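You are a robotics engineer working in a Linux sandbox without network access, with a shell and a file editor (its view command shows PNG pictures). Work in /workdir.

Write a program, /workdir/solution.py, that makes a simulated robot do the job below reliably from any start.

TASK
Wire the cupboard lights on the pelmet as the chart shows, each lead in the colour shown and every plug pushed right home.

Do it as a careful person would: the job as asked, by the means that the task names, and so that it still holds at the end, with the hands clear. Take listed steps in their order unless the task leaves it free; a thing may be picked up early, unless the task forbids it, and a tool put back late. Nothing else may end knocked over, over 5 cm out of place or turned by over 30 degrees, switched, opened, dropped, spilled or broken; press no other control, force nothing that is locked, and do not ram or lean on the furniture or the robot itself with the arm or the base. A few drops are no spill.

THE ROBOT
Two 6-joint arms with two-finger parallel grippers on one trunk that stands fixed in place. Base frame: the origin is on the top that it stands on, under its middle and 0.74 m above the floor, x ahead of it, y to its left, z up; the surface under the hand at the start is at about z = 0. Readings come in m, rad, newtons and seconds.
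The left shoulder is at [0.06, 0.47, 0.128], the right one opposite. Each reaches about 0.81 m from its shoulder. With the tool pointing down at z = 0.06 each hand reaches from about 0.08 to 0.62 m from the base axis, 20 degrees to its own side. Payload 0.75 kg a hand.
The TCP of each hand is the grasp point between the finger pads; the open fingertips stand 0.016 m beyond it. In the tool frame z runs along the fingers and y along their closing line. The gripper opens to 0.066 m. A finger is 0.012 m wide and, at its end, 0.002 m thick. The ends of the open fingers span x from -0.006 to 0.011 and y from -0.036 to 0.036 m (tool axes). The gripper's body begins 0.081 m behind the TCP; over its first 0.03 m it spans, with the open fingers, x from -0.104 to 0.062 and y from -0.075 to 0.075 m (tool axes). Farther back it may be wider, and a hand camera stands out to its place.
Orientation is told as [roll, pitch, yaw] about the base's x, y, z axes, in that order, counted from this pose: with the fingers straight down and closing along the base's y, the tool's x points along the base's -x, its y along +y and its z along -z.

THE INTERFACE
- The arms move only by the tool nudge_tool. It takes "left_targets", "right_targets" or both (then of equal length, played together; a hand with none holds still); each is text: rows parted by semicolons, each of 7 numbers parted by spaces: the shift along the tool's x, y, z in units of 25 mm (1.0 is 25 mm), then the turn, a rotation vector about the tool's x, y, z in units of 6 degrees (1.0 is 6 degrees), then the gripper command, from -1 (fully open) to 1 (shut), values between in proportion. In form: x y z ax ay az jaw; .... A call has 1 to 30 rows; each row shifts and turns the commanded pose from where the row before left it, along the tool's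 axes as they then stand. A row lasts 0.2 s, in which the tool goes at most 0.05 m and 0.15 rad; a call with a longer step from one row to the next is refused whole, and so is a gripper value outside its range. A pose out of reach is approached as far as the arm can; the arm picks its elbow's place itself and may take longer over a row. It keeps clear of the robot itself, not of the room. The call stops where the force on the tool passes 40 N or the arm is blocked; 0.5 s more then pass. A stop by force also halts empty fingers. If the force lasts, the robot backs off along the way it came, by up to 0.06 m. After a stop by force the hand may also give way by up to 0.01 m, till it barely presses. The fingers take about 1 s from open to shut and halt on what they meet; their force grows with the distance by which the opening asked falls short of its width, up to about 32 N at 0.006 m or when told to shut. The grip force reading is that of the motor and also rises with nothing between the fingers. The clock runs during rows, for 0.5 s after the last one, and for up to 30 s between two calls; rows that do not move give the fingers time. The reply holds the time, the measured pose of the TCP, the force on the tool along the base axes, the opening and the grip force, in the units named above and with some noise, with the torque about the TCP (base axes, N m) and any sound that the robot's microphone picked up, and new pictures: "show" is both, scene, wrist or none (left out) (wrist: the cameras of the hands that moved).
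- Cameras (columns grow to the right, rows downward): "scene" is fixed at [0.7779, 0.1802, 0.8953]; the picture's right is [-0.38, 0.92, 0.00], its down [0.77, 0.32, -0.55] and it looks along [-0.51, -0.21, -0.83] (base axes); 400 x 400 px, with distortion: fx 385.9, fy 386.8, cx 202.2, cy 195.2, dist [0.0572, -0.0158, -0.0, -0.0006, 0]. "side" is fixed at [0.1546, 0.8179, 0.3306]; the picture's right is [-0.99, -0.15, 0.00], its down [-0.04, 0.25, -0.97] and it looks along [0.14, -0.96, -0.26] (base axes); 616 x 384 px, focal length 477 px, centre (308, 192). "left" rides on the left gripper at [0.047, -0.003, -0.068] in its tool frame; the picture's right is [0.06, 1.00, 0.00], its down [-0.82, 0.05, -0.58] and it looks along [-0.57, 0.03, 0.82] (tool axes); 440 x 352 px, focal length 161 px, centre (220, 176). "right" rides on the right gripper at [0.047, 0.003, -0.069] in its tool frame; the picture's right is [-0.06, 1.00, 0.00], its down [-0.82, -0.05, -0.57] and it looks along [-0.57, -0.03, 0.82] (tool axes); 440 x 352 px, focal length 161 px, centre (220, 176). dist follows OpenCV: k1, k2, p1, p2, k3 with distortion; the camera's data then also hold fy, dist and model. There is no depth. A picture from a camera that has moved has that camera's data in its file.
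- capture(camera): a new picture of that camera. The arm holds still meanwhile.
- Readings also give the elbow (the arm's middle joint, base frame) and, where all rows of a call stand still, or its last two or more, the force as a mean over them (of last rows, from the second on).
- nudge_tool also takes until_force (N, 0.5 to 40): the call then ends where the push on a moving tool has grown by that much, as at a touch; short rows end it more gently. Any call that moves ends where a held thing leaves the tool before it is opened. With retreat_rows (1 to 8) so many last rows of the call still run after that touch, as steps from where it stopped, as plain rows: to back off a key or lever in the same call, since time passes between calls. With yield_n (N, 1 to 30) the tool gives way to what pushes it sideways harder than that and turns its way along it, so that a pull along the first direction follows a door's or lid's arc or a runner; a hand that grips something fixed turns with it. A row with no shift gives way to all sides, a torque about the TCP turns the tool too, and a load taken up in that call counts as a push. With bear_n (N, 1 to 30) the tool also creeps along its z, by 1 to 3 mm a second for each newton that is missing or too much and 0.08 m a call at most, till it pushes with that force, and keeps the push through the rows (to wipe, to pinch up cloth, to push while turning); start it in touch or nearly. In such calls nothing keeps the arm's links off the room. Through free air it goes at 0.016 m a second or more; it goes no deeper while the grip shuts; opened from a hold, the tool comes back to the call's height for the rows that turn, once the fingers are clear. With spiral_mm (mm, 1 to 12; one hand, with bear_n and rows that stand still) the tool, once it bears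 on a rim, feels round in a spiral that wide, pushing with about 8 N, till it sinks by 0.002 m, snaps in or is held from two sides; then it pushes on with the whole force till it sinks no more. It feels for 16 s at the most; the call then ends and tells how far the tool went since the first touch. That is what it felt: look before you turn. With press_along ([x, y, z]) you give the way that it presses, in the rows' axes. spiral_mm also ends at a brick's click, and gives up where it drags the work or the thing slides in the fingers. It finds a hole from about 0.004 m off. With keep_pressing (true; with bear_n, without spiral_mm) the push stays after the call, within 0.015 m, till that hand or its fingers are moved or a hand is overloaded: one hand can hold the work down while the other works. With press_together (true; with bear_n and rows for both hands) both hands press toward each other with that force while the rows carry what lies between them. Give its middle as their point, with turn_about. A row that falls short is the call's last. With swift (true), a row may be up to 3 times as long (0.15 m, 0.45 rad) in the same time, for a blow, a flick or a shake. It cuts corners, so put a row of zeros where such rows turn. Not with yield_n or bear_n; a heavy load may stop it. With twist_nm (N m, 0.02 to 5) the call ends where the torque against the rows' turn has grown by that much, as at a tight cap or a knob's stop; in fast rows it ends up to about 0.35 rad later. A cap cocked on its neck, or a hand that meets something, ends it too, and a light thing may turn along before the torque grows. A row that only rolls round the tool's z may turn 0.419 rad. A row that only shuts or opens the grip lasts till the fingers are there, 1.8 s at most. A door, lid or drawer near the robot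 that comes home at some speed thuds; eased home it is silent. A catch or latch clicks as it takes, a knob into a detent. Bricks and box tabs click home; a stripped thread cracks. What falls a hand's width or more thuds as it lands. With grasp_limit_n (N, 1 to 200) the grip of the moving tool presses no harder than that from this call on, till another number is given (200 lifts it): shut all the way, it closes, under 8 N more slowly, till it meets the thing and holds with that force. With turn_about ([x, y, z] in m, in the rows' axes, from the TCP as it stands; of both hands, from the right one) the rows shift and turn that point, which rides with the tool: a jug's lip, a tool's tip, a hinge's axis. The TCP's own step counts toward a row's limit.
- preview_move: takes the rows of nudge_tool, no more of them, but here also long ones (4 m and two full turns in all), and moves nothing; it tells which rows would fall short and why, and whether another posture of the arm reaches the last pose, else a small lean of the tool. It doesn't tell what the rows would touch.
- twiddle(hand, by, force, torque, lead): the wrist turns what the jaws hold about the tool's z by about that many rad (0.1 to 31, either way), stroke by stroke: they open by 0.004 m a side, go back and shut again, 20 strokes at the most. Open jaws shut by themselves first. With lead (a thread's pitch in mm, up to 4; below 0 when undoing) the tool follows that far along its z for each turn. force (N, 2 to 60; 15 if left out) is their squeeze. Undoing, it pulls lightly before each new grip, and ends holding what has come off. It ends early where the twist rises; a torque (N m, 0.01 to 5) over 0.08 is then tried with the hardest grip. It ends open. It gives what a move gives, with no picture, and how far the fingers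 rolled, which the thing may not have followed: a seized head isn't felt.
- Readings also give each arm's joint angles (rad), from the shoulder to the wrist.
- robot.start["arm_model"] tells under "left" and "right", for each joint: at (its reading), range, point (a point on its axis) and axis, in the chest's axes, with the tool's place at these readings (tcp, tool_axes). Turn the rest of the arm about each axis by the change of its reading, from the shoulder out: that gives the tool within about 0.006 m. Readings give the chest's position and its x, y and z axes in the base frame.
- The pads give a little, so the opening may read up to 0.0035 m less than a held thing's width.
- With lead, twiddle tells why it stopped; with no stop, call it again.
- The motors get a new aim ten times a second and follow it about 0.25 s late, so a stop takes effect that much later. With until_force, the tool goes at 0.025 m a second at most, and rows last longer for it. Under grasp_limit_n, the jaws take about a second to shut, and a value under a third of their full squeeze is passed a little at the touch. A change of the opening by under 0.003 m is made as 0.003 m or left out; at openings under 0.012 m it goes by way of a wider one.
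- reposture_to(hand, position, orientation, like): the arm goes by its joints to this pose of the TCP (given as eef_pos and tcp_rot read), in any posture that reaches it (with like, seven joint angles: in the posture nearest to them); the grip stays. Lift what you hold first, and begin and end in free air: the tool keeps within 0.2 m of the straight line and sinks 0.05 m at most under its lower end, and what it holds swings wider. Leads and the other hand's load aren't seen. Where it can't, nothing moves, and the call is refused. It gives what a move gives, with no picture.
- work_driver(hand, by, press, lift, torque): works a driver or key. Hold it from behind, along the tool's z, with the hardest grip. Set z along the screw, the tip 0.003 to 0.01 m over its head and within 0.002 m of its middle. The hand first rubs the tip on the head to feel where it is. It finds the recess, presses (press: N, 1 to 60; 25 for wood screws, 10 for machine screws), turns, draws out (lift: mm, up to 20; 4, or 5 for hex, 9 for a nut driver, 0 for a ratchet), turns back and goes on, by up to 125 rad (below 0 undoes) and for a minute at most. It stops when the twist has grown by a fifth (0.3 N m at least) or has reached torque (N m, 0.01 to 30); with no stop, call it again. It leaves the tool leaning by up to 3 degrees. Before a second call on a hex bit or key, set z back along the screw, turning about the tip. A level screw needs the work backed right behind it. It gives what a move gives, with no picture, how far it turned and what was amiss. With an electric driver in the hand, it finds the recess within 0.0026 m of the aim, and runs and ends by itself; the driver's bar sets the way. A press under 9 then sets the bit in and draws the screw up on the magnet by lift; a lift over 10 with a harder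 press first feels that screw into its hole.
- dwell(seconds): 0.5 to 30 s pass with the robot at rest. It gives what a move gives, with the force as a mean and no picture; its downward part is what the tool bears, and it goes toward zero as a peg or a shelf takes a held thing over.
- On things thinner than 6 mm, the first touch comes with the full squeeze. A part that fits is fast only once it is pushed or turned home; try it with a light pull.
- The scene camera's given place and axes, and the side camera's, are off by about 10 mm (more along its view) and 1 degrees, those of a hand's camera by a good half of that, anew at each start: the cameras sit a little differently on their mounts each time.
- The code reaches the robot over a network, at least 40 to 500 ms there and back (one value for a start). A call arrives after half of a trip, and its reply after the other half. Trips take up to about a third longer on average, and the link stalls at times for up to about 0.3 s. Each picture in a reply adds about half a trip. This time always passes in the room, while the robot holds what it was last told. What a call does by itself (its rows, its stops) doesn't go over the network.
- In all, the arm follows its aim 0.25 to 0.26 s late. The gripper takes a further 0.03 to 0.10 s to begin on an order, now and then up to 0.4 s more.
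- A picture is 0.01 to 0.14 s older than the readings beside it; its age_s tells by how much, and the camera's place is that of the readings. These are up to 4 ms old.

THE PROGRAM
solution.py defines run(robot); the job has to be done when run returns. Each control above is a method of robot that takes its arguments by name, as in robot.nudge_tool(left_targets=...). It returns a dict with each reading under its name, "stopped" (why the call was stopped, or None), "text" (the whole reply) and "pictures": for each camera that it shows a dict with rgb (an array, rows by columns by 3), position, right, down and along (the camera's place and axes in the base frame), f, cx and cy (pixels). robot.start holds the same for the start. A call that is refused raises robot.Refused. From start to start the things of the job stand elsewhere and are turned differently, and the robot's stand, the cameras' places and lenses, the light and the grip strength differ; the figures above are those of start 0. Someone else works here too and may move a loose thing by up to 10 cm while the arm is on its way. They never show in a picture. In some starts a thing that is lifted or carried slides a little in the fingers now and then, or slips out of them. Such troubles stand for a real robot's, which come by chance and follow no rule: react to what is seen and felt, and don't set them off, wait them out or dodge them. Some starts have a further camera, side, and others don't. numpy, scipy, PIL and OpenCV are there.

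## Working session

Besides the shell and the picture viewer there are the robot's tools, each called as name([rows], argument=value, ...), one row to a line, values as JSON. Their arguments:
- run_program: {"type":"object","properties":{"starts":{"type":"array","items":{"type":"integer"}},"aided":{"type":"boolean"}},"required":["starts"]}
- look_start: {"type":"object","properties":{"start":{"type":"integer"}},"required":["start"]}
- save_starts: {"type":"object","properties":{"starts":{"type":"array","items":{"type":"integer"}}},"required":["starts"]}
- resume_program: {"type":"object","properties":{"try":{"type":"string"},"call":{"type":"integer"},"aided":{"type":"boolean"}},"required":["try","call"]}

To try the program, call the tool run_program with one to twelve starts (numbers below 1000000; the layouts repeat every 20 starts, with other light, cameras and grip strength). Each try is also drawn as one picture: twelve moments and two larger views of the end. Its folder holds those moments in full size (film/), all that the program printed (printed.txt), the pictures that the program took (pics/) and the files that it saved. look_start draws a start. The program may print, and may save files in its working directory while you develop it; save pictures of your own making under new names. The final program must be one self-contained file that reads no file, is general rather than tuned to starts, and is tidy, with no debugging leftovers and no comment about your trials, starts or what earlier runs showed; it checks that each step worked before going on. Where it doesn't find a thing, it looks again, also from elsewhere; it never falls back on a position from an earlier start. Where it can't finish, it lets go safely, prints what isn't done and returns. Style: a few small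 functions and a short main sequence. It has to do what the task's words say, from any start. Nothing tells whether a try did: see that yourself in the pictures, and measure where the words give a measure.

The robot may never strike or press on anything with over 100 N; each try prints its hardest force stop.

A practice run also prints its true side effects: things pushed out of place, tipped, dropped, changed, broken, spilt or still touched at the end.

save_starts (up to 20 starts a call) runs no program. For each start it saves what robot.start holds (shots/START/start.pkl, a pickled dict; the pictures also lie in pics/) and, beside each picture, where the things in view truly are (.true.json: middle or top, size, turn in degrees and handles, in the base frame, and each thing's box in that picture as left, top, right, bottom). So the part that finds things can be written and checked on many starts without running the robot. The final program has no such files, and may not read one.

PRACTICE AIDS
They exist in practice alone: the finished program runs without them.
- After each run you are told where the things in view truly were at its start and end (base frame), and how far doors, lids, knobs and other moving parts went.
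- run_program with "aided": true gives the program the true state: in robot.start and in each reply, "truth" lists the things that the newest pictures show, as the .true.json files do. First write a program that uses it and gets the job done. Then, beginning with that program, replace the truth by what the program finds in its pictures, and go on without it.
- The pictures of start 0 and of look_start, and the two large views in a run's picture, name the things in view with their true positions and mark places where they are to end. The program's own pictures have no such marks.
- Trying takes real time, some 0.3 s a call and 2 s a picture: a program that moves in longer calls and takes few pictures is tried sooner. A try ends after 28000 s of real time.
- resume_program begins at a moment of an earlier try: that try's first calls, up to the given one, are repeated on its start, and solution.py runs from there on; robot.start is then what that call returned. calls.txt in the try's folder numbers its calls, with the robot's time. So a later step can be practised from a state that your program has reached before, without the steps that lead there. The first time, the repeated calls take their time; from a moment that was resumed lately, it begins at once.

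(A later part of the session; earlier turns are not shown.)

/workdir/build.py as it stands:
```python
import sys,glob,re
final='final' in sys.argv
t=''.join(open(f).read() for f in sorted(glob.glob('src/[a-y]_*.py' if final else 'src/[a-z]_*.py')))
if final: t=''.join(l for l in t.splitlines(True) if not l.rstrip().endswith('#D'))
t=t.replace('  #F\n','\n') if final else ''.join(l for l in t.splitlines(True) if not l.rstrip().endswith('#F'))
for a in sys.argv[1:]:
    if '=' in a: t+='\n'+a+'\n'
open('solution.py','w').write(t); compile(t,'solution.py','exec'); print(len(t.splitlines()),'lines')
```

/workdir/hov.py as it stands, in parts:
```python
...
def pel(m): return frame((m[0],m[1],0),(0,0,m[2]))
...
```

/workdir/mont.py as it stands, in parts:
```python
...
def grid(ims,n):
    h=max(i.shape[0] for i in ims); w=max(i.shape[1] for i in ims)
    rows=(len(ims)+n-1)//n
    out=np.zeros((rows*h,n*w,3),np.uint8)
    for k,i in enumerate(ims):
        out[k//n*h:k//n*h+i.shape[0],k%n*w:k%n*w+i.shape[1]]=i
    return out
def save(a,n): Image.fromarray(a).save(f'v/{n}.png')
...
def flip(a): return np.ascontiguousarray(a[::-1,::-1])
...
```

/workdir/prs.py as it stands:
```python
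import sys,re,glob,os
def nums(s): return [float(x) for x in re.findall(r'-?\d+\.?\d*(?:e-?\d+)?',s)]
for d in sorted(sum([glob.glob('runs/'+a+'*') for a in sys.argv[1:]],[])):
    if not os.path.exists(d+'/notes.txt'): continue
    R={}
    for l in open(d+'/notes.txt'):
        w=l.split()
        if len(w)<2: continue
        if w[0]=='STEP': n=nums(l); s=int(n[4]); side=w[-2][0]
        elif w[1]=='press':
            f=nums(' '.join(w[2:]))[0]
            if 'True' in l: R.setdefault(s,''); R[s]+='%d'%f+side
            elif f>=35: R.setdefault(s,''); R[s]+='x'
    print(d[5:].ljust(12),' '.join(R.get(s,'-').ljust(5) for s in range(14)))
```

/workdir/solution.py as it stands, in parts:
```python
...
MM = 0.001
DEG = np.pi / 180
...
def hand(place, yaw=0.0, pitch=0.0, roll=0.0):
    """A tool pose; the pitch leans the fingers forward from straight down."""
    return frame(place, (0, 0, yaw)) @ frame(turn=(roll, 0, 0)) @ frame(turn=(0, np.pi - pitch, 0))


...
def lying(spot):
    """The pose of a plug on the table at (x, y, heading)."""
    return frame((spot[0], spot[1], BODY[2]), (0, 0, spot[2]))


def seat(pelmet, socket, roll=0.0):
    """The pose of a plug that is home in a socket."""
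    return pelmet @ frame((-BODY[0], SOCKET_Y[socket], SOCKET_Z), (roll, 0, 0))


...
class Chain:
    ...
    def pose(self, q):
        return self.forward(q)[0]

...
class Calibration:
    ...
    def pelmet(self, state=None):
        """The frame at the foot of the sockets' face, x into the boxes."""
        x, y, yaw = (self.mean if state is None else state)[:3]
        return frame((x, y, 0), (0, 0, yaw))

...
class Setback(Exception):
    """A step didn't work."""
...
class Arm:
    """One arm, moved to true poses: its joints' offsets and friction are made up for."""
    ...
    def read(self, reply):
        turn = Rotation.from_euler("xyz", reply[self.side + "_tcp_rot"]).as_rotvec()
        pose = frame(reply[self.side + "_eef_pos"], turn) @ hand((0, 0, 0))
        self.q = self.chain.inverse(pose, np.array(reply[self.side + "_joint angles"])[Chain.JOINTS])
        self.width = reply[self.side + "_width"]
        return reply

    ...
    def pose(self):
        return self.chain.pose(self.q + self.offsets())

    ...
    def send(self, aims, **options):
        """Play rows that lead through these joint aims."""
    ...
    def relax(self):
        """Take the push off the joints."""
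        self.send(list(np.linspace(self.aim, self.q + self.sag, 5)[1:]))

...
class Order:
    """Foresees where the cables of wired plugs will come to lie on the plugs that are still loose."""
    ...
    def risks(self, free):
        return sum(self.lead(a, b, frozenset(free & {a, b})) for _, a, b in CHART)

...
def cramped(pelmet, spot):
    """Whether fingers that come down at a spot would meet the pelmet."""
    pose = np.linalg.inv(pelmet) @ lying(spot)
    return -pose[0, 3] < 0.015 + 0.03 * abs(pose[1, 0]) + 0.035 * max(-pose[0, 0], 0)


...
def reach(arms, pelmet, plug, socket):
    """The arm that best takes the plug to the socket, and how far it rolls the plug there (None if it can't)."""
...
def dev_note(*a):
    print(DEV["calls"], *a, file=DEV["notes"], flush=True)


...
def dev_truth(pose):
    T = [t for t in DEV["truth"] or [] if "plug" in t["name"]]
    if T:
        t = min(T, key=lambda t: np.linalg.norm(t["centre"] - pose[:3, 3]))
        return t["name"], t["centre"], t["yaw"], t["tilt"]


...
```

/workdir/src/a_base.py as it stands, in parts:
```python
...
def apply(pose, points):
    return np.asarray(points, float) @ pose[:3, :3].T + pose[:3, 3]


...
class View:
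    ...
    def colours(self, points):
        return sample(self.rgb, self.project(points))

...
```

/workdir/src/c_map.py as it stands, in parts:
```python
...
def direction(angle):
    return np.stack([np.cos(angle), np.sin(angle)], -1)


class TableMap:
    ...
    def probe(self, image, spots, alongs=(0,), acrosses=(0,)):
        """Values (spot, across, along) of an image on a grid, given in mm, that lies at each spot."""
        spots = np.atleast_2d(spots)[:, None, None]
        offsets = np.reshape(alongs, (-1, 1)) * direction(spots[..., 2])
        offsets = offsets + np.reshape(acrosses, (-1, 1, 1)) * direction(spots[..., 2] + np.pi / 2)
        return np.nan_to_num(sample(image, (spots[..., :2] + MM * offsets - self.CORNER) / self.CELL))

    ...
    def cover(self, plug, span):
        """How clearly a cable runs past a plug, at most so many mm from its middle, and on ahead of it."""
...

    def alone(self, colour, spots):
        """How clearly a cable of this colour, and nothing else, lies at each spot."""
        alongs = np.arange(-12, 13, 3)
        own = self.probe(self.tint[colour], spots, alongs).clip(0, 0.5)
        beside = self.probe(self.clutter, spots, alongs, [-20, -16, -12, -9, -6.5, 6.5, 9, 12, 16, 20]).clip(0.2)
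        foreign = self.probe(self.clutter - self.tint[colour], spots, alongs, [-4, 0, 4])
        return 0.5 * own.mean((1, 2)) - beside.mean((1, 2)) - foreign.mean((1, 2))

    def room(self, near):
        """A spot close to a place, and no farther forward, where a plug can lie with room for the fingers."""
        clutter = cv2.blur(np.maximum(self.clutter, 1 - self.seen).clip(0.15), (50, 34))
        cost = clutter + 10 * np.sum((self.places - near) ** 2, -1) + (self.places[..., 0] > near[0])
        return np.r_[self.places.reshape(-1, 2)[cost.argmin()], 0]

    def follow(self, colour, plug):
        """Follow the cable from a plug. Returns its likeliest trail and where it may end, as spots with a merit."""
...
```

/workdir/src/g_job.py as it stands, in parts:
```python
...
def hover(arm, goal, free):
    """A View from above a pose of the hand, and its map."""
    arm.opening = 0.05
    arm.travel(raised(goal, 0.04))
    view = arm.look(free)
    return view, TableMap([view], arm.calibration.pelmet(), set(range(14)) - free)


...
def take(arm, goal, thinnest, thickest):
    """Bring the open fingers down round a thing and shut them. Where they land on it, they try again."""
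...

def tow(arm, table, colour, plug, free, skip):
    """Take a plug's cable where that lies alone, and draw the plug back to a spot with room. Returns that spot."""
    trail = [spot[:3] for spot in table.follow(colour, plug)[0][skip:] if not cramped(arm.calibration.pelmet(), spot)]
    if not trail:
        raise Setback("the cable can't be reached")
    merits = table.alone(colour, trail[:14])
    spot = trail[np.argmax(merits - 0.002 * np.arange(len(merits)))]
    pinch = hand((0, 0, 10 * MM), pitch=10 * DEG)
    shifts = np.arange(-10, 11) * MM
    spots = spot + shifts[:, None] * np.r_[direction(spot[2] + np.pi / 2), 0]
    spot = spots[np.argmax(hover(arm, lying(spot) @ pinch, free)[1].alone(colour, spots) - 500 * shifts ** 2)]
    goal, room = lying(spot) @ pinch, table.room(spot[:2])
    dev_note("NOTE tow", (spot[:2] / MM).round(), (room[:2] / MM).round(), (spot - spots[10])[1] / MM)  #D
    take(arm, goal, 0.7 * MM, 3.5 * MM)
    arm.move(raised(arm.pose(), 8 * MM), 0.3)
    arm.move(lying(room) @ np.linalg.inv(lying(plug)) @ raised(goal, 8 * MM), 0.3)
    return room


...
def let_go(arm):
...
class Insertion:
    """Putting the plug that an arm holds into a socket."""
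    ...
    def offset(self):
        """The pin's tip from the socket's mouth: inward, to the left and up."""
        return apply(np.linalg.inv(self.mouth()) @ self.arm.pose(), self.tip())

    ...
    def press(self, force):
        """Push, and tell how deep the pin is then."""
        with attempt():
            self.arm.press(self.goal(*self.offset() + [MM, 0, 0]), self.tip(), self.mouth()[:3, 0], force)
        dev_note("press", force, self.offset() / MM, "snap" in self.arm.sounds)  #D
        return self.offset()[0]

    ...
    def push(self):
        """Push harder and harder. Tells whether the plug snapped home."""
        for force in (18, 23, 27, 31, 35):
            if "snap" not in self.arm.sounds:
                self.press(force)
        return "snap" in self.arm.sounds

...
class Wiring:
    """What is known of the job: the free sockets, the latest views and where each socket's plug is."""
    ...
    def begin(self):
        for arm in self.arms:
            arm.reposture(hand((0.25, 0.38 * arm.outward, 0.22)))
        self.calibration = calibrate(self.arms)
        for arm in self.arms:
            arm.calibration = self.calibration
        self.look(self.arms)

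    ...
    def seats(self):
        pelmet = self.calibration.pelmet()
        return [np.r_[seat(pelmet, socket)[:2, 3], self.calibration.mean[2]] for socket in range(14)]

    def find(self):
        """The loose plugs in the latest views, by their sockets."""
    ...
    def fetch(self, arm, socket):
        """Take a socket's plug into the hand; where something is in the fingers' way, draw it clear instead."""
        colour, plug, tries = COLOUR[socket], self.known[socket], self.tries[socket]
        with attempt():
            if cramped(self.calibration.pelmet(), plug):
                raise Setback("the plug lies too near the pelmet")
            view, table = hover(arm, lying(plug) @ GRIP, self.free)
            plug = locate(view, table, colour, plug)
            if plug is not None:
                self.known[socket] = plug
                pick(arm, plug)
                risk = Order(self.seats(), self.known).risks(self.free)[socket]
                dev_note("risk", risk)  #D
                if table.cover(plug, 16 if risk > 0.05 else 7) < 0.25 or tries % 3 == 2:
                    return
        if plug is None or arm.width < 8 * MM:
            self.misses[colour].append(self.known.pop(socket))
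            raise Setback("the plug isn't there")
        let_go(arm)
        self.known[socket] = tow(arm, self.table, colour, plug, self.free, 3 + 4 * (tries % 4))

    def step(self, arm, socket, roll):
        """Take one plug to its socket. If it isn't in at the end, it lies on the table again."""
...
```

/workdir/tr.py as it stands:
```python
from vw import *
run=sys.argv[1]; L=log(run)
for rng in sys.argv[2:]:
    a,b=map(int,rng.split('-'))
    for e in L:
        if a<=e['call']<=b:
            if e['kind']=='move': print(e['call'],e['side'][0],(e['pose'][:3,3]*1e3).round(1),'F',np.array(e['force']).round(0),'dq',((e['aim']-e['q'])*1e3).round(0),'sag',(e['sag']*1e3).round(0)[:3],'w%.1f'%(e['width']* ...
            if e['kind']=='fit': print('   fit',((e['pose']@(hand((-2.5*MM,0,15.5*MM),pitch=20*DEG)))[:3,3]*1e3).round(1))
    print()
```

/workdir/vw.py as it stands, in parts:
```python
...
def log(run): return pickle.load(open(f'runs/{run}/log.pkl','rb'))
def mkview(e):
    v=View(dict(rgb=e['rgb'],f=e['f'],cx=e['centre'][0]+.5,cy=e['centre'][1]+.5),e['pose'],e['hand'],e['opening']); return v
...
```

run_program(starts=[42,44,46,48,50,51,54,56,57,69])

```text
start 42: the program ran to its end; ended at 1239 s after 570 calls; force stops 1, the hardest at 40 N; side effects: none; picture: runs/022_start42/film.png
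truly, at the start (base frame, m): red lead middle [0.277, 0.446, 0.003]; red plug middle [0.397, 0.444, 0.007], turned -105.0 degrees; red plug middle [0.382, 0.389, 0.007], turned -105.0 degrees; blue lead middle [0.178, 0.233, 0.003]; blue plug middle [0.299, 0.225, 0.007], turned -108.0 degrees; blue plug middle [0.282, 0.171, 0.007], turned -108.0 degrees; red lead middle [0.284, 0.197, 0.004]; red plug middle [0.401, 0.2, 0.007], turned -100.0 degrees; red plug middle [0.391, 0.145, 0.007], turned -100.0 degrees; white lead middle [0.259, 0.011, 0.003]; white plug middle [0.365, 0.07, 0.007], turned -74.0 degrees; white plug middle [0.38, 0.016, 0.007], turned -74.0 degrees; white lead middle [0.299, -0.101, 0.003]; white plug middle [0.411, -0.056, 0.007], turned -85.0 degrees; white plug middle [0.417, -0.112, 0.007], turned -85.0 degrees; blue lead middle [0.203, -0.129, 0.003]
truly, at the end (base frame, m): red lead middle [0.337, 0.326, 0.015]; red plug middle [0.451, 0.364, 0.033], turned -90.0 degrees; red plug middle [0.451, 0.298, 0.034], turned -90.0 degrees; blue lead middle [0.337, 0.158, 0.016]; blue plug middle [0.453, 0.196, 0.034], turned -90.0 degrees; blue plug middle [0.454, 0.133, 0.034], turned -90.0 degrees; red lead middle [0.355, 0.146, 0.026]; red plug middle [0.451, 0.262, 0.034], turned -89.0 degrees; red plug middle [0.451, 0.046, 0.034], turned -90.0 degrees; white lead middle [0.338, 0.049, 0.016]; white plug middle [0.454, 0.097, 0.034], turned -90.0 degrees; white plug middle [0.454, 0.01, 0.034], turned -90.0 degrees; white lead middle [0.34, -0.076, 0.015]; white plug middle [0.454, -0.026, 0.034], turned -90.0 degrees; white plug middle [0.454, -0.113, 0.034], turned -90.0 degrees; blue lead middle [0.339, -0.167, 0.015]
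calls 570 robot s 1239 real s 2162

start 44: the program ran to its end; ended at 1125 s after 564 calls; force stops 0; side effects: none; picture: runs/022_start44/film.png
truly, at the start (base frame, m): red lead middle [0.255, 0.301, 0.003]; red plug middle [0.367, 0.346, 0.007], turned -74.0 degrees; red plug middle [0.371, 0.292, 0.007], turned -82.0 degrees; blue lead middle [0.254, 0.204, 0.003]; blue plug middle [0.37, 0.233, 0.007], turned -88.0 degrees; blue plug middle [0.374, 0.177, 0.007], turned -95.0 degrees; red lead middle [0.227, 0.103, 0.003]; red plug middle [0.339, 0.144, 0.007], turned -83.0 degrees; red plug middle [0.345, 0.089, 0.007], turned -83.0 degrees; white lead middle [0.272, -0.009, 0.003]; white plug middle [0.385, 0.035, 0.007], turned -82.0 degrees; white plug middle [0.393, -0.02, 0.007], turned -82.0 degrees; white lead middle [0.215, -0.101, 0.003]; white plug middle [0.334, -0.081, 0.007], turned -94.0 degrees; white plug middle [0.33, -0.137, 0.007], turned -94.0 degrees; blue lead middle [0.227, -0.23, 0.003]
truly, at the end (base frame, m): red lead middle [0.337, 0.274, 0.016]; red plug middle [0.452, 0.314, 0.034], turned -89.0 degrees; red plug middle [0.452, 0.248, 0.034], turned -90.0 degrees; blue lead middle [0.337, 0.108, 0.016]; blue plug middle [0.454, 0.146, 0.034], turned -90.0 degrees; blue plug middle [0.454, 0.083, 0.034], turned -90.0 degrees; red lead middle [0.348, 0.102, 0.016]; red plug middle [0.452, 0.212, 0.034], turned -90.0 degrees; red plug middle [0.451, -0.004, 0.033], turned -90.0 degrees; white lead middle [0.338, 0.006, 0.015]; white plug middle [0.454, 0.047, 0.034], turned -90.0 degrees; white plug middle [0.454, -0.04, 0.034], turned -90.0 degrees; white lead middle [0.338, -0.116, 0.016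]; white plug middle [0.454, -0.076, 0.034], turned -90.0 degrees; white plug middle [0.454, -0.163, 0.034], turned -90.0 degrees; blue lead middle [0.337, -0.226, 0.015]
calls 564 robot s 1125 real s 1774

start 46: the program ran to its end; ended at 1123 s after 580 calls; force stops 0; side effects: none; picture: runs/022_start46/film.png
truly, at the start (base frame, m): red lead middle [0.156, 0.3, 0.003]; red plug middle [0.267, 0.344, 0.007], turned -82.0 degrees; red plug middle [0.274, 0.288, 0.007], turned -82.0 degrees; blue lead middle [0.234, 0.234, 0.003]; blue plug middle [0.346, 0.282, 0.007], turned -80.0 degrees; blue plug middle [0.356, 0.226, 0.007], turned -80.0 degrees; red lead middle [0.19, 0.097, 0.003]; red plug middle [0.299, 0.145, 0.007], turned -80.0 degrees; red plug middle [0.309, 0.09, 0.007], turned -80.0 degrees; white lead middle [0.215, -0.024, 0.003]; white plug middle [0.321, 0.034, 0.007], turned -74.0 degrees; white plug middle [0.336, -0.02, 0.007], turned -74.0 degrees; white lead middle [0.216, -0.125, 0.003]; white plug middle [0.331, -0.087, 0.007], turned -85.0 degrees; white plug middle [0.336, -0.143, 0.007], turned -85.0 degrees; blue lead middle [0.209, -0.259, 0.003]
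truly, at the end (base frame, m): red lead middle [0.287, 0.275, 0.015]; red plug middle [0.402, 0.314, 0.033], turned -90.0 degrees; red plug middle [0.401, 0.248, 0.033], turned -90.0 degrees; blue lead middle [0.287, 0.108, 0.016]; blue plug middle [0.404, 0.146, 0.034], turned -90.0 degrees; blue plug middle [0.404, 0.083, 0.034], turned -90.0 degrees; red lead middle [0.297, 0.102, 0.016]; red plug middle [0.401, 0.212, 0.033], turned -90.0 degrees; red plug middle [0.401, -0.004, 0.033], turned -90.0 degrees; white lead middle [0.288, 0.001, 0.015]; white plug middle [0.404, 0.047, 0.034], turned -90.0 degrees; white plug middle [0.404, -0.04, 0.034], turned -90.0 degrees; white lead middle [0.288, -0.124, 0.016]; white plug middle [0.404, -0.076, 0.034], turned -90.0 degrees; white plug middle [0.404, -0.163, 0.034], turned -90.0 degrees; blue lead middle [0.287, -0.225, 0.015]
calls 580 robot s 1123 real s 1801

start 48: the program ran to its end; ended at 1409 s after 623 calls; force stops 0; side effects: none; picture: runs/022_start48/film.png
truly, at the start (base frame, m): red lead middle [0.193, 0.296, 0.003]; red plug middle [0.311, 0.313, 0.007], turned -96.0 degrees; red plug middle [0.306, 0.257, 0.007], turned -96.0 degrees; blue lead middle [0.162, 0.095, 0.003]; blue plug middle [0.278, 0.121, 0.007], turned -90.0 degrees; blue plug middle [0.282, 0.063, 0.007], turned -90.0 degrees; red lead middle [0.238, 0.043, 0.003]; red plug middle [0.343, 0.087, 0.007], turned -88.0 degrees; red plug middle [0.362, 0.032, 0.007], turned -81.0 degrees; white lead middle [0.233, -0.058, 0.003]; white plug middle [0.359, -0.048, 0.007], turned -93.0 degrees; white plug middle [0.339, -0.101, 0.007], turned -97.0 degrees; white lead middle [0.237, -0.145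, 0.003]; white plug middle [0.353, -0.151, 0.007], turned -107.0 degrees; white plug middle [0.346, -0.207, 0.007], turned -110.0 degrees; blue lead middle [0.205, -0.267, 0.003]
truly, at the end (base frame, m): red lead middle [0.287, 0.225, 0.015]; red plug middle [0.401, 0.264, 0.033], turned -90.0 degrees; red plug middle [0.401, 0.198, 0.034], turned -90.0 degrees; blue lead middle [0.288, 0.056, 0.017]; blue plug middle [0.404, 0.096, 0.034], turned -90.0 degrees; blue plug middle [0.404, 0.033, 0.034], turned -90.0 degrees; red lead middle [0.297, 0.055, 0.016]; red plug middle [0.401, 0.162, 0.034], turned -90.0 degrees; red plug middle [0.402, -0.054, 0.034], turned -90.0 degrees; white lead middle [0.288, -0.043, 0.015]; white plug middle [0.404, -0.003, 0.034], turned -90.0 degrees; white plug middle [0.404, -0.09, 0.034], turned -90.0 degrees; white lead middle [0.288, -0.166, 0.015]; white plug middle [0.404, -0.126, 0.034], turned -90.0 degrees; white plug middle [0.404, -0.213, 0.034], turned -90.0 degrees; blue lead middle [0.288, -0.27, 0.014]
calls 623 robot s 1409 real s 2381

start 50: the program ran to its end; ended at 1149 s after 573 calls; force stops 0; side effects: none; picture: runs/022_start50/film.png
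truly, at the start (base frame, m): red lead middle [0.28, 0.411, 0.003]; red plug middle [0.399, 0.408, 0.007], turned -105.0 degrees; red plug middle [0.384, 0.354, 0.007], turned -105.0 degrees; blue lead middle [0.234, 0.249, 0.003]; blue plug middle [0.338, 0.311, 0.007], turned -73.0 degrees; blue plug middle [0.355, 0.258, 0.007], turned -73.0 degrees; red lead middle [0.289, 0.168, 0.003]; red plug middle [0.408, 0.178, 0.007], turned -99.0 degrees; red plug middle [0.4, 0.123, 0.007], turned -99.0 degrees; white lead middle [0.292, 0.057, 0.004]; white plug middle [0.413, 0.067, 0.007], turned -98.0 degrees; white plug middle [0.405, 0.012, 0.007], turned -98.0 degrees; white lead middle [0.278, -0.011, 0.003]; white plug middle [0.389, -0.06, 0.007], turned -127.0 degrees; white plug middle [0.356, -0.105, 0.007], turned -127.0 degrees; blue lead middle [0.296, -0.246, 0.003]
truly, at the end (base frame, m): red lead middle [0.337, 0.324, 0.015]; red plug middle [0.45, 0.364, 0.033], turned -89.0 degrees; red plug middle [0.451, 0.298, 0.033], turned -90.0 degrees; blue lead middle [0.337, 0.157, 0.016]; blue plug middle [0.454, 0.196, 0.033], turned -89.0 degrees; blue plug middle [0.454, 0.133, 0.034], turned -90.0 degrees; red lead middle [0.347, 0.152, 0.017]; red plug middle [0.452, 0.262, 0.034], turned -89.0 degrees; red plug middle [0.451, 0.046, 0.034], turned -90.0 degrees; white lead middle [0.338, 0.057, 0.016]; white plug middle [0.454, 0.097, 0.034], turned -90.0 degrees; white plug middle [0.454, 0.01, 0.034], turned -90.0 degrees; white lead middle [0.338, -0.066, 0.015]; white plug middle [0.454, -0.026, 0.034], turned -90.0 degrees; white plug middle [0.454, -0.113, 0.034], turned -90.0 degrees; blue lead middle [0.338, -0.173, 0.014]
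calls 573 robot s 1149 real s 1909

start 51: the program ran to its end; ended at 1178 s after 601 calls; force stops 0; side effects: none; picture: runs/022_start51/film.png
truly, at the start (base frame, m): red lead middle [0.247, 0.342, 0.003]; red plug middle [0.363, 0.372, 0.007], turned -89.0 degrees; red plug middle [0.364, 0.316, 0.007], turned -89.0 degrees; blue lead middle [0.263, 0.241, 0.004]; blue plug middle [0.384, 0.254, 0.007], turned -100.0 degrees; blue plug middle [0.377, 0.198, 0.007], turned -99.0 degrees; red lead middle [0.301, 0.193, 0.003]; red plug middle [0.409, 0.143, 0.007], turned -128.0 degrees; red plug middle [0.374, 0.1, 0.007], turned -128.0 degrees; white lead middle [0.27, 0.009, 0.003]; white plug middle [0.391, 0.007, 0.007], turned -104.0 degrees; white plug middle [0.377, -0.047, 0.007], turned -104.0 degrees; white lead middle [0.244, -0.082, 0.003]; white plug middle [0.363, -0.108, 0.007], turned -116.0 degrees; white plug middle [0.338, -0.159, 0.007], turned -116.0 degrees; blue lead middle [0.239, -0.297, 0.003]
truly, at the end (base frame, m): red lead middle [0.337, 0.275, 0.016]; red plug middle [0.451, 0.314, 0.034], turned -90.0 degrees; red plug middle [0.451, 0.248, 0.034], turned -90.0 degrees; blue lead middle [0.337, 0.109, 0.016]; blue plug middle [0.454, 0.146, 0.034], turned -90.0 degrees; blue plug middle [0.454, 0.083, 0.034], turned -90.0 degrees; red lead middle [0.347, 0.102, 0.016]; red plug middle [0.45, 0.212, 0.034], turned -90.0 degrees; red plug middle [0.451, -0.004, 0.033], turned -90.0 degrees; white lead middle [0.338, 0.007, 0.015]; white plug middle [0.454, 0.047, 0.034], turned -90.0 degrees; white plug middle [0.454, -0.04, 0.034], turned -90.0 degrees; white lead middle [0.338, -0.116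, 0.016]; white plug middle [0.454, -0.076, 0.034], turned -90.0 degrees; white plug middle [0.454, -0.163, 0.034], turned -90.0 degrees; blue lead middle [0.338, -0.225, 0.015]
calls 601 robot s 1178 real s 1973

start 54: the program ran to its end; ended at 1063 s after 565 calls; force stops 0; side effects: none; picture: runs/022_start54/film.png
truly, at the start (base frame, m): red lead middle [0.256, 0.421, 0.003]; red plug middle [0.371, 0.389, 0.007], turned -119.0 degrees; red plug middle [0.344, 0.34, 0.007], turned -119.0 degrees; blue lead middle [0.274, 0.272, 0.003]; blue plug middle [0.393, 0.292, 0.007], turned -94.0 degrees; blue plug middle [0.39, 0.236, 0.007], turned -94.0 degrees; red lead middle [0.233, 0.112, 0.003]; red plug middle [0.352, 0.124, 0.007], turned -98.0 degrees; red plug middle [0.344, 0.068, 0.007], turned -98.0 degrees; white lead middle [0.261, -0.023, 0.003]; white plug middle [0.38, -0.001, 0.007], turned -92.0 degrees; white plug middle [0.378, -0.056, 0.007], turned -92.0 degrees; white lead middle [0.245, -0.138, 0.003]; white plug middle [0.357, -0.092, 0.007], turned -81.0 degrees; white plug middle [0.366, -0.148, 0.007], turned -81.0 degrees; blue lead middle [0.3, -0.301, 0.003]
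truly, at the end (base frame, m): red lead middle [0.337, 0.274, 0.014]; red plug middle [0.451, 0.314, 0.033], turned -90.0 degrees; red plug middle [0.451, 0.248, 0.033], turned -90.0 degrees; blue lead middle [0.346, 0.094, 0.02]; blue plug middle [0.454, 0.146, 0.034], turned -90.0 degrees; blue plug middle [0.454, 0.083, 0.034], turned -90.0 degrees; red lead middle [0.348, 0.102, 0.016]; red plug middle [0.452, 0.212, 0.034], turned -89.0 degrees; red plug middle [0.451, -0.004, 0.034], turned -90.0 degrees; white lead middle [0.338, 0.007, 0.015]; white plug middle [0.454, 0.047, 0.034], turned -90.0 degrees; white plug middle [0.453, -0.04, 0.034], turned -90.0 degrees; white lead middle [0.338, -0.124, 0.016]; white plug middle [0.454, -0.076, 0.034], turned -90.0 degrees; white plug middle [0.454, -0.163, 0.034], turned -90.0 degrees; blue lead middle [0.338, -0.224, 0.014]
calls 565 robot s 1062 real s 1682

start 56: the program ran to its end; ended at 1195 s after 557 calls; force stops 0; side effects: none; picture: runs/022_start56/film.png
truly, at the start (base frame, m): red lead middle [0.28, 0.334, 0.003]; red plug middle [0.393, 0.371, 0.007], turned -85.0 degrees; red plug middle [0.398, 0.316, 0.007], turned -85.0 degrees; blue lead middle [0.236, 0.237, 0.003]; blue plug middle [0.355, 0.265, 0.007], turned -90.0 degrees; blue plug middle [0.355, 0.209, 0.007], turned -90.0 degrees; red lead middle [0.234, 0.088, 0.003]; red plug middle [0.347, 0.127, 0.007], turned -84.0 degrees; red plug middle [0.351, 0.072, 0.007], turned -87.0 degrees; white lead middle [0.248, 0.019, 0.004]; white plug middle [0.368, 0.017, 0.007], turned -103.0 degrees; white plug middle [0.356, -0.037, 0.007], turned -106.0 degrees; white lead middle [0.292, -0.073,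 0.003]; white plug middle [0.412, -0.089, 0.007], turned -111.0 degrees; white plug middle [0.392, -0.142, 0.007], turned -111.0 degrees; blue lead middle [0.167, -0.175, 0.003]
truly, at the end (base frame, m): red lead middle [0.337, 0.275, 0.015]; red plug middle [0.45, 0.314, 0.033], turned -90.0 degrees; red plug middle [0.451, 0.248, 0.033], turned -90.0 degrees; blue lead middle [0.337, 0.108, 0.016]; blue plug middle [0.454, 0.146, 0.033], turned -90.0 degrees; blue plug middle [0.454, 0.083, 0.034], turned -90.0 degrees; red lead middle [0.348, 0.102, 0.016]; red plug middle [0.452, 0.212, 0.034], turned -90.0 degrees; red plug middle [0.452, -0.004, 0.034], turned -90.0 degrees; white lead middle [0.338, 0.006, 0.015]; white plug middle [0.454, 0.047, 0.034], turned -90.0 degrees; white plug middle [0.454, -0.04, 0.034], turned -90.0 degrees; white lead middle [0.337, -0.116, 0.015]; white plug middle [0.453, -0.076, 0.034], turned -90.0 degrees; white plug middle [0.454, -0.163, 0.034], turned -90.0 degrees; blue lead middle [0.338, -0.235, 0.015]
calls 557 robot s 1195 real s 1873

start 57: the program ran to its end; ended at 1316 s after 584 calls; force stops 0; side effects: none; picture: runs/022_start57/film.png
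truly, at the start (base frame, m): red lead middle [0.23, 0.252, 0.004]; red plug middle [0.336, 0.307, 0.007], turned -74.0 degrees; red plug middle [0.346, 0.258, 0.007], turned -78.0 degrees; blue lead middle [0.24, 0.178, 0.004]; blue plug middle [0.36, 0.195, 0.007], turned -89.0 degrees; blue plug middle [0.355, 0.142, 0.007], turned -97.0 degrees; red lead middle [0.3, 0.059, 0.003]; red plug middle [0.419, 0.071, 0.007], turned -98.0 degrees; red plug middle [0.411, 0.015, 0.007], turned -98.0 degrees; white lead middle [0.263, -0.084, 0.003]; white plug middle [0.379, -0.05, 0.007], turned -87.0 degrees; white plug middle [0.382, -0.106, 0.007], turned -87.0 degrees; white lead middle [0.244, -0.186, 0.003]; white plug middle [0.362, -0.155, 0.007], turned -88.0 degrees; white plug middle [0.362, -0.211, 0.007], turned -89.0 degrees; blue lead middle [0.192, -0.258, 0.003]
truly, at the end (base frame, m): red lead middle [0.348, 0.193, 0.017]; red plug middle [0.452, 0.264, 0.034], turned -90.0 degrees; red plug middle [0.451, 0.198, 0.034], turned -90.0 degrees; blue lead middle [0.34, 0.085, 0.016]; blue plug middle [0.454, 0.096, 0.034], turned -90.0 degrees; blue plug middle [0.454, 0.033, 0.034], turned -90.0 degrees; red lead middle [0.347, 0.053, 0.015]; red plug middle [0.451, 0.162, 0.034], turned -89.0 degrees; red plug middle [0.452, -0.054, 0.034], turned -90.0 degrees; white lead middle [0.338, -0.049, 0.014]; white plug middle [0.454, -0.003, 0.034], turned -90.0 degrees; white plug middle [0.454, -0.09, 0.034], turned -90.0 degrees; white lead middle [0.338, -0.167, 0.016]; white plug middle [0.454, -0.126, 0.034], turned -90.0 degrees; white plug middle [0.454, -0.213, 0.034], turned -90.0 degrees; blue lead middle [0.338, -0.275, 0.015]
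calls 584 robot s 1316 real s 2235

start 69: the program ran to its end; ended at 1373 s after 681 calls; force stops 0; side effects: none; picture: runs/022_start69/film.png
truly, at the start (base frame, m): red lead middle [0.272, 0.421, 0.003]; red plug middle [0.39, 0.403, 0.007], turned -112.0 degrees; red plug middle [0.368, 0.351, 0.007], turned -112.0 degrees; blue lead middle [0.221, 0.185, 0.003]; blue plug middle [0.314, 0.262, 0.007], turned -62.0 degrees; blue plug middle [0.34, 0.212, 0.007], turned -62.0 degrees; red lead middle [0.216, 0.073, 0.003]; red plug middle [0.335, 0.059, 0.007], turned -112.0 degrees; red plug middle [0.314, 0.006, 0.007], turned -111.0 degrees; white lead middle [0.281, -0.01, 0.003]; white plug middle [0.401, 0.009, 0.007], turned -95.0 degrees; white plug middle [0.397, -0.047, 0.007], turned -94.0 degrees; white lead middle [0.246, -0.135, 0.003]; white plug middle [0.358, -0.091, 0.007], turned -82.0 degrees; white plug middle [0.367, -0.146, 0.007], turned -85.0 degrees; blue lead middle [0.294, -0.164, 0.003]
truly, at the end (base frame, m): red lead middle [0.337, 0.274, 0.015]; red plug middle [0.451, 0.314, 0.033], turned -89.0 degrees; red plug middle [0.451, 0.248, 0.033], turned -90.0 degrees; blue lead middle [0.345, 0.086, 0.018]; blue plug middle [0.454, 0.146, 0.034], turned -90.0 degrees; blue plug middle [0.454, 0.083, 0.034], turned -90.0 degrees; red lead middle [0.348, 0.103, 0.016]; red plug middle [0.452, 0.212, 0.034], turned -90.0 degrees; red plug middle [0.451, -0.004, 0.033], turned -89.0 degrees; white lead middle [0.338, -0.002, 0.014]; white plug middle [0.453, 0.047, 0.034], turned -90.0 degrees; white plug middle [0.454, -0.04, 0.034], turned -90.0 degrees; white lead middle [0.34, -0.136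, 0.016]; white plug middle [0.454, -0.076, 0.034], turned -90.0 degrees; white plug middle [0.454, -0.163, 0.034], turned -90.0 degrees; blue lead middle [0.338, -0.221, 0.015]
calls 681 robot s 1373 real s 2308
```

```bash
cd /workdir; python sm.py -b 022_start{42,44,46,48,50,51,54,56,57,69} | grep -v "CAL" | sed 's/<INSPECT \[0,0,0,0,0,0,0,0,0,0,0,0,0,0\] free \[\]>/INSP-OK/' | sed -E 's/ E[-0-9.,]+ P(13|18|23|27):[0-9]+! R[-0-9.,]+/ ok/' | grep -v -E "^[0-9]+ [rwb]\([-0-9,]+\)>[0-9]+[lr][0-9]+( k0.[0-9]+)? ok( INSP-OK)?$" | cut -c1-200; grep -c "INSPECT \[0, 0, 0, 0, 0, 0, 0, 0, 0, 0, 0, 0, 0, 0\] free \[\]" runs/022*/notes.txt | cut -d: -f2 | xargs; ls runs/022_start42/film | tail -4; ls runs/022_start42
```

```text
== 022_start42
151 w(389,9,12)>7l5 E2.7,-1,0 P23:13 [173 force on the to] P27:16! R1.8,-1.2,-1.0
257 b(318,-181,-6)>12r0 E3.6,-1,-1 P31:15! R1.2,-0.8,-0.6
293 b(329,-125,-12)>11r0 c0.21 ok
327 w(421,-59,6)>8r0 E1.2,4,0 P7:1 ok
439 w(306,-331,-72)>13r0 T0.9 ok
508 b(331,223,42)>3l0 k1.25 ok INSP-OK
== 022_start44
83 w(394,-24,0)>7r0 E1.1,4,0 P7:1 ok
194 r(344,90,6)>6l5 E2.5,0,-0 P7:5 [212 arm was blocked] P18:11! R0.8,-0.1,-0.5
== 022_start46
285 w(384,-404,-54)>13r0 [285 lies too near t] <291 tow 363,-376,332,-395,-1> w1.5
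313 w(316,-412,-54)>13r0 E3.7,-0,-0 P31:15! R1.8,-0.8,-0.2
== 022_start48
249 r(320,315,18)>0l0 H0.84:0,-1,-0,2° ok
350 b(269,124,18)>3l0 c0.39 k1.15 <364 tow 230,102,224,144,-10> w2.0
418 w(245,-290,-12)>9r0 c0.39 <432 tow 183,-276,182,-252,0> w1.6
453 w(229,-344,-12)>13r0 E3.9,-0,-1 P31:15! R1.6,-0.5,-1.1
557 b(324,-306,-6)>12r0 E3.6,-0,-1 P31:14! R1.1,-1.0,-0.0 INSP-OK
== 022_start50
396 w(325,-236,6)>13r0 E3.5,-0,-1 P31:15! R1.1,-0.4,-0.3
502 b(405,-222,30)>12r0 E0.3,3,-3 P7:0 ok INSP-OK
== 022_start51
82 w(386,-51,-18)>7r0 E1.4,3,-0 P7:1 E0.1,2,1 P7:0 ok
440 b(367,-276,-6)>12r0 E3.0,1,-1 P31:13! R0.5,-0.2,-0.3
510 w(438,-394,-54)>13r0 [510 lies too near t] <516 tow 416,-367,388,-390,-1> w1.3
== 022_start54
119 w(370,-151,6)>10r0 E2.1,2,-1 P31:16! R2.1,-0.3,-1.8
432 w(316,-232,30)>9r0 c0.52 ok
467 b(381,-216,24)>11r0 E2.1,-0,-1 P31:13! R0.9,-0.7,-0.8
== 022_start56
152 r(354,70,0)>6l10 L-0,2,-3 k0.23 ok
== 022_start57
48 w(381,-51,6)>5r5 E1.8,0,-0 P7:1 E1.0,2,3 P7:1 E0.9,0,-1 P7:1 ok
520 w(381,-419,-48)>13r0 E3.5,-0,-1 P31:15! R1.7,-0.9,-0.1 INSP-OK
== 022_start69
117 w(401,-44,0)>7r0 E0.9,4,-1 P7:1 ok
366 r(340,59,-18)>2l0 c0.56 k0.36 <382 tow 285,78,264,56,-3> w2.5 pop <INSPECT [0,0,6,0,7,9,10,0,0,6,0,0,0,2] free [2,5,6,9,13]>
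618 r(314,-2,-78)>6l10 s0.48 k0.54 ok INSP-OK
1 1 1 1 1 1 1 1 1 1
08_755s.png
09_932s.png
10_1090s.png
11_1239s.png
calls.txt
film
film.png
log.pkl
map048.jpg
map083.jpg
map117.jpg
map151.jpg
map187.jpg
map221.jpg
map257.jpg
map293.jpg
map327.jpg
map371.jpg
map406.jpg
map439.jpg
map474.jpg
map508.jpg
notes.txt
pics
printed.txt
solution.py
```

```bash
cd /workdir && cat > fin.py <<'E'
from plan_t import *
ims=[]
for run in sys.argv[1:]:
    L=log(run); E=[e for e in L if e['kind']=='view' and e['side']=='right' and e['hand'][2,3]>0.18][-4:]
    v=mkview(E[3] if 0 else E[0]); P=pel(E[0]['mean'])
    ys=np.arange(0.0,-0.42,-0.00105); xs=np.arange(0.03,-0.22,-0.00105)
    pts=apply(P,np.stack(np.broadcast_arrays(xs[:,None],ys[None],0.025),-1))
    a,b=[np.nan_to_num(mkview(e).colours(pts)) for e in (E[0],E[3])]
    w=(pts[...,1]>-0.24)[...,None]; im=np.where(w,a,b).clip(0,255).astype(np.uint8).copy()
    cv2.putText(im,run,(3,230),0,0.5,(255,255,0),1); ims.append(im)
save(grid(ims,3),'a')
E
python fin.py 022_start{42,44,46,48,50,51,54,56,57,69}; python tr.py 022_start48 474-481 | cut -c1-100;  python tr.py 022_start42 277-283 | cut -c1-100; python prs.py 022
```

```text
474 r [ 402.3 -390.2   49.1] F [-27.   1.  -3.] dq [-41. -13. -41. -18. -33.   3.] sag [  1. -10.  -
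475 r [ 404.5 -390.1   49. ] F [-30.   3.  -2.] dq [-46. -15. -47. -24. -34.  -0.] sag [  1. -10.  -
476 r [ 404.6 -390.5   49. ] F [ 1. -0.  1.] dq [  0. -10.  -4.   4.  -4.  -8.] sag [  1. -10.  -5.]
477 r [ 404.5 -390.5   49. ] F [ 2. -0.  2.] dq [  0. -10.  -5.  -0.  -3.  -4.] sag [  1. -10.  -5.]
478 r [ 404.8 -390.5   49.1] F [2. 1. 0.] dq [ 0. -9. -5.  1. -1. -5.] sag [  1. -10.  -5.] w26.8
479 r [ 390.9 -389.6   84.2] F [ 2.  1. -5.] dq [  1. -25. -10.   6.   2.  -7.] sag [  1. -10.  -5.]
480 r [ 389.9 -388.7   98.8] F [ 1.  0. -5.] dq [  0. -20. -14.  -2.   4.   2.] sag [ -1. -13.  -4.]
481 r [ 271.  -120.3  210. ] F [-3. -7. -3.] dq [  3.  -4. -16.  -1.   6.   4.] sag [ -1. -13.  -5.]

277 r [ 449.3 -215.7   47.8] F [-30.   1.   3.] dq [-114.   -9.  -32.  -44.  -20.   12.] sag [  1. -
278 r [ 449.7 -215.6   47.8] F [-31.   0.   4.] dq [-117.   -9.  -38.  -46.  -27.    4.] sag [  1. -
279 r [ 453.7 -215.9   48.2] F [-34.  -3.  -0.] dq [-112.  -12.  -42.  -43.  -20.    1.] sag [  1. -
280 r [ 453.6 -216.2   48.5] F [-5. -6. -1.] dq [  1.  -9. -11.   0.   1.  -3.] sag [  1. -10. -11.]
281 r [ 453.6 -216.2   48.4] F [ 0. -1.  0.] dq [  1. -10. -11.  -1.   4.   1.] sag [  1. -10. -11.]
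282 r [ 453.2 -215.3   48.7] F [-2. -2. -1.] dq [ -2. -11.  -8.   2.  -1.  -1.] sag [  1. -10. -11.]
283 r [ 437.3 -214.5   82.6] F [ 2.  2. -4.] dq [ -1. -25. -19.   3.   5.   2.] sag [  1. -10. -11.]

022_start42  18l   23l   18l   18l   23l   23l   23l   27l   23r   18r   23r   23r   31r   23r  
022_start44  23l   18l   18l   18l   23l   23l   18l   23r   18r   23r   27r   23r   27r   18r  
022_start46  23l   18l   18l   18l   27l   18l   13l   23r   13r   27r   18r   23r   18r   31r  
022_start48  23l   18l   13l   18l   23l   23r   18r   23r   23r   23r   23r   23r   31r   31r  
022_start50  23l   27l   18l   27l   23l   18l   23l   23l   23r   27r   23r   27r   23r   31r  
022_start51  23l   18l   13l   23l   23l   23l   18l   23r   23r   23r   23r   23r   31r   27r  
022_start54  23l   18l   23l   27l   23l   27l   18l   18r   27r   27r   31r   31r   23r   27r  
022_start56  13l   18l   23l   18l   18l   23l   13l   23r   18r   23r   18r   23r   27r   23r  
022_start57  23l   18l   18l   23l   23l   23r   13r   27r   23r   23r   23r   27r   23r   31r  
022_start69  27l   23l   18l   23l   18l18l 18l   18l   23r   27r   23r   23r   27r   23r   23r  
```

View /workdir/v/a.png

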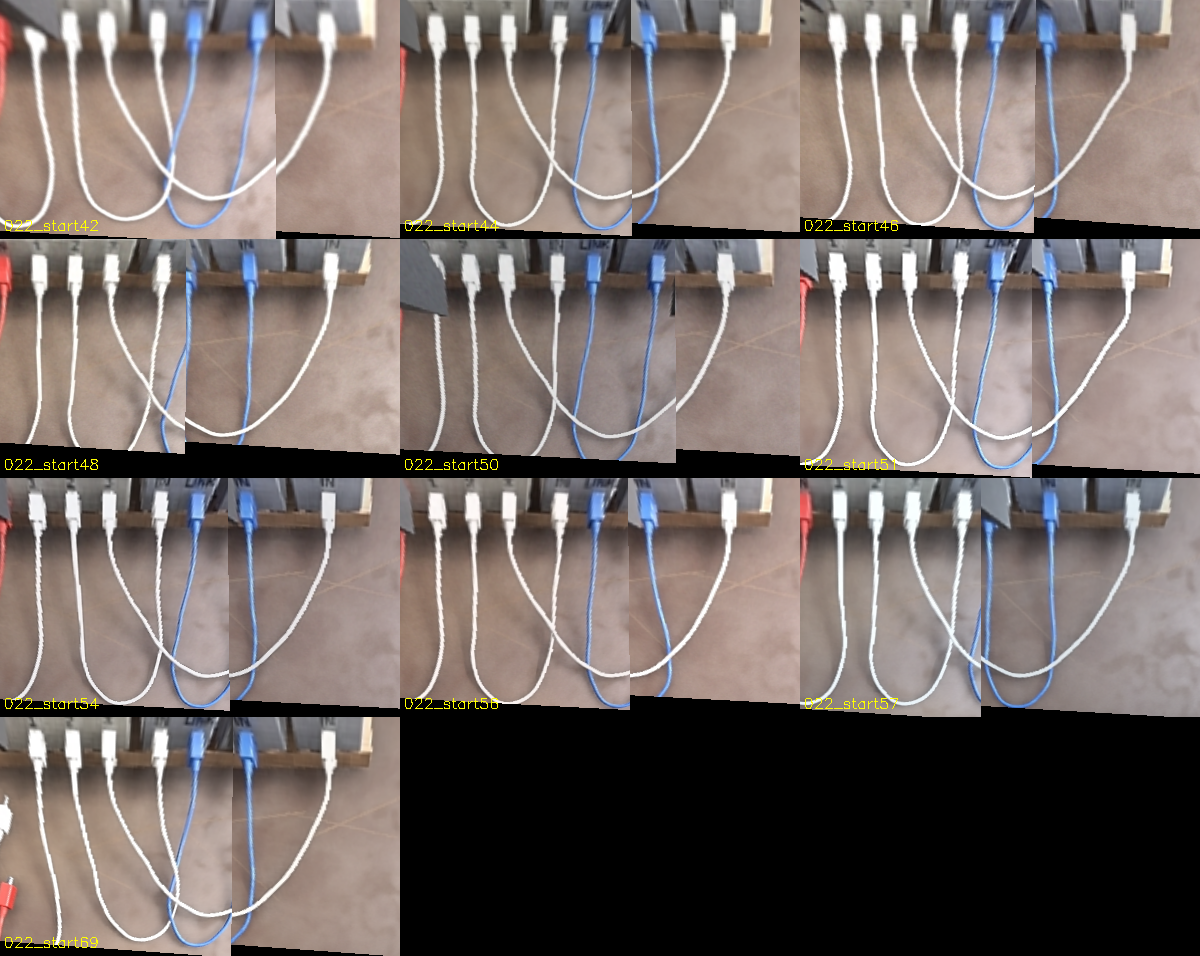

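```bash
cd /workdir && cat > cv.py <<'E'
from hov import *
ims=[]
for a in sys.argv[1:]:
    run,c=a.split(':'); L=log(run); e=[e for e in L if e['kind']=='view' and e['call']<=int(c)][-1]
    im=np.ascontiguousarray(flip(up(e['rgb'][60:330,110:330],1.3))); cv2.putText(im,'%s:%d'%(run[4:],e['call']),(3,14),0,0.5,(255,255,0),1); ims.append(im)
save(grid(ims,4),'a')
E
python cv.py 022_start69:370 022_start69:382 022_start48:354 022_start48:364 022_start48:432 022_start54:436 022_start42:512 022_start42:443; python tr.py 022_start69 383-389 | cut -c1-60; grep -E "^38[3-9].*>>" runs/022_start69/notes.txt
```

```text
383 l [286.3  77.2  31.4] F [ 2. -1.  3.] dq [ 3. -2. -6. -1
384 l [286.3  78.3  20. ] F [-2.  5.  1.] dq [  4.  -7. -12.
385 l [286.2  77.7  17.9] F [-3.  7.  4.] dq [  5.  -2. -15.
386 l [286.2  77.7  17.9] F [-3.  7.  4.] dq [  5.  -0. -15.
387 l [286.2  77.6  17.9] F [-4.  8.  4.] dq [  6.   1. -14.
388 l [284.   74.7  17.6] F [-2.  5.  2.] dq [-1. -3. -9. -1
389 l [284.6  75.7  21. ] F [ 1. -1. -4.] dq [  1. -32. -12.
```

View /workdir/v/a.png

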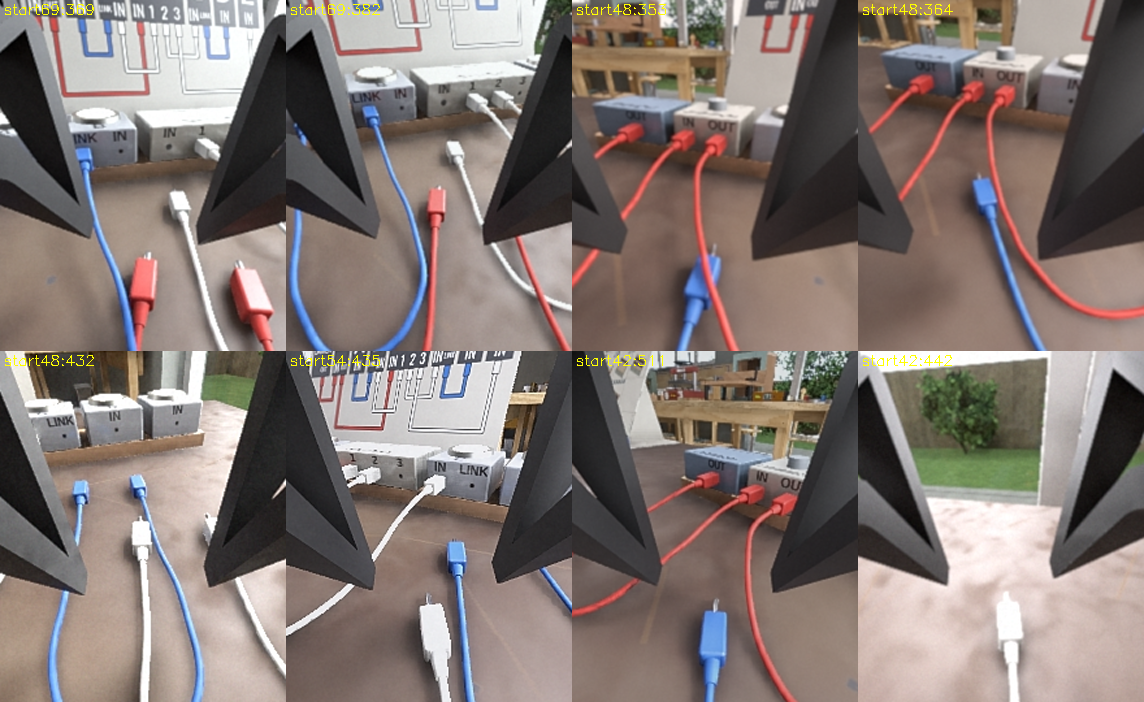

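```bash
cd /workdir && cp -r src src_022 && python - <<'E'
def sub(f,a,b):
    t=open(f).read(); assert t.count(a)==1,(f,a,t.count(a)); open(f,'w').write(t.replace(a,b))
def cut(f,a,b,new):
    t=open(f).read(); i=t.index(a); j=t.index(b,i); open(f,'w').write(t[:i]+new+t[j:])
cut('src/c_map.py',"    def alone(self","    def room(",'''    def rival(self, colour, spots):
        """How clearly something else lies beside or on a cable of this colour at each spot."""
        alongs = np.arange(-9, 10, 3)
        beside = self.probe(self.clutter, spots, alongs, [-18, -15, -12, -9, -6.5, 6.5, 9, 12, 15, 18])
        foreign = self.probe(self.clutter - self.tint[colour], spots, alongs, [-4, 0, 4])
        return np.hstack([beside, foreign]).clip(0.15).mean(2).max(1)

    def centred(self, colour, spot):
        """A spot, shifted sideways onto the cable of this colour."""
        shifts = np.arange(-12, 13) * MM
        spots = spot + shifts[:, None] * np.r_[direction(spot[2] + np.pi / 2), 0]
        tint = self.probe(self.tint[colour], spots, np.arange(-9, 10, 3)).mean((1, 2))
        return spots[np.argmax(tint - 500 * shifts ** 2)]

''')
f='src/g_job.py'
cut(f,"def tow(","    take(arm, goal, 0.7",'''def tow(arm, table, colour, plug, free, skip):
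    """Take a plug's cable where that lies alone, and draw the plug back to a spot with room. Returns that spot."""
    pinch = hand((0, 0, 10 * MM), pitch=10 * DEG)
    trail = [spot[:3] for spot in table.follow(colour, plug)[0][skip:skip + 28]
             if not cramped(arm.calibration.pelmet(), spot) and 2 * spot[0] - plug[0] > 0.08]
    if not trail:
        raise Setback("the cable can't be reached")
    spot = trail[np.argmin(table.rival(colour, trail) + 0.004 * np.arange(len(trail)))]
    near = hover(arm, lying(spot) @ pinch, free)[1]
    spot = near.centred(colour, spot)
    goal, room = lying(spot) @ pinch, table.room(spot[:2])
    dev_note("NOTE tow", (spot[:2] / MM).round(), (room[:2] / MM).round(), near.rival(colour, spot) * 100)  #D
    if near.rival(colour, spot)[0] > 0.33:
        raise Setback("another cable is too near")
''')
sub(f,'''                risk = Order(self.seats(), self.known).risks(self.free)[socket]
                dev_note("risk", risk)  #D
                if table.cover(plug, 16 if risk > 0.05 else 7) < 0.25 or tries % 3 == 2:
''','''                dev_note("risk", Order(self.seats(), self.known).risks(self.free)[socket])  #D
                # Near the pelmet, wired cables are off the table: the fingers catch them from farther aside.
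                span = 16 if self.calibration.mean[0] - plug[0] < 0.1 else 7
                if table.cover(plug, span) < 0.25 or tries % 3 == 2:
''')
sub(f,"(18, 23, 27, 31, 35)","(18, 23, 27, 31, 35, 39)")
E
python build.py && cat >> solution.py <<'E'


def home_run(self):
    old_run(self)
    arm = self.arm
    def tell(tag):
        arm.send([arm.aim], show="wrist")
        t = dev_truth(arm.pose())
        print(self.socket, tag, t[1], t[2], "hand %.1f" % (self.offset()[0] / MM))
    tell("snap")
    for force in (20, 32):
        self.press(force)
        if force == 32: tell("pressing")
        arm.relax()
        tell("after %d" % force)
    let_go(arm)
    arm.send([arm.aim], show="wrist")
    t = dev_truth(seat(arm.calibration.pelmet(), self.socket)); print(self.socket, "free", t[1], t[2])
old_run, Insertion.run = Insertion.run, home_run
def job(robot):
    w = Wiring([Arm(robot, side) for side in ("left", "right")])
    w.begin()
    for s in (2, 4, 1, 0):
        found = w.find()
        arm, roll = reach(w.arms, w.calibration.pelmet(), found[s], s)
        w.step(arm, s, roll)
E
```

```text
1130 lines
```

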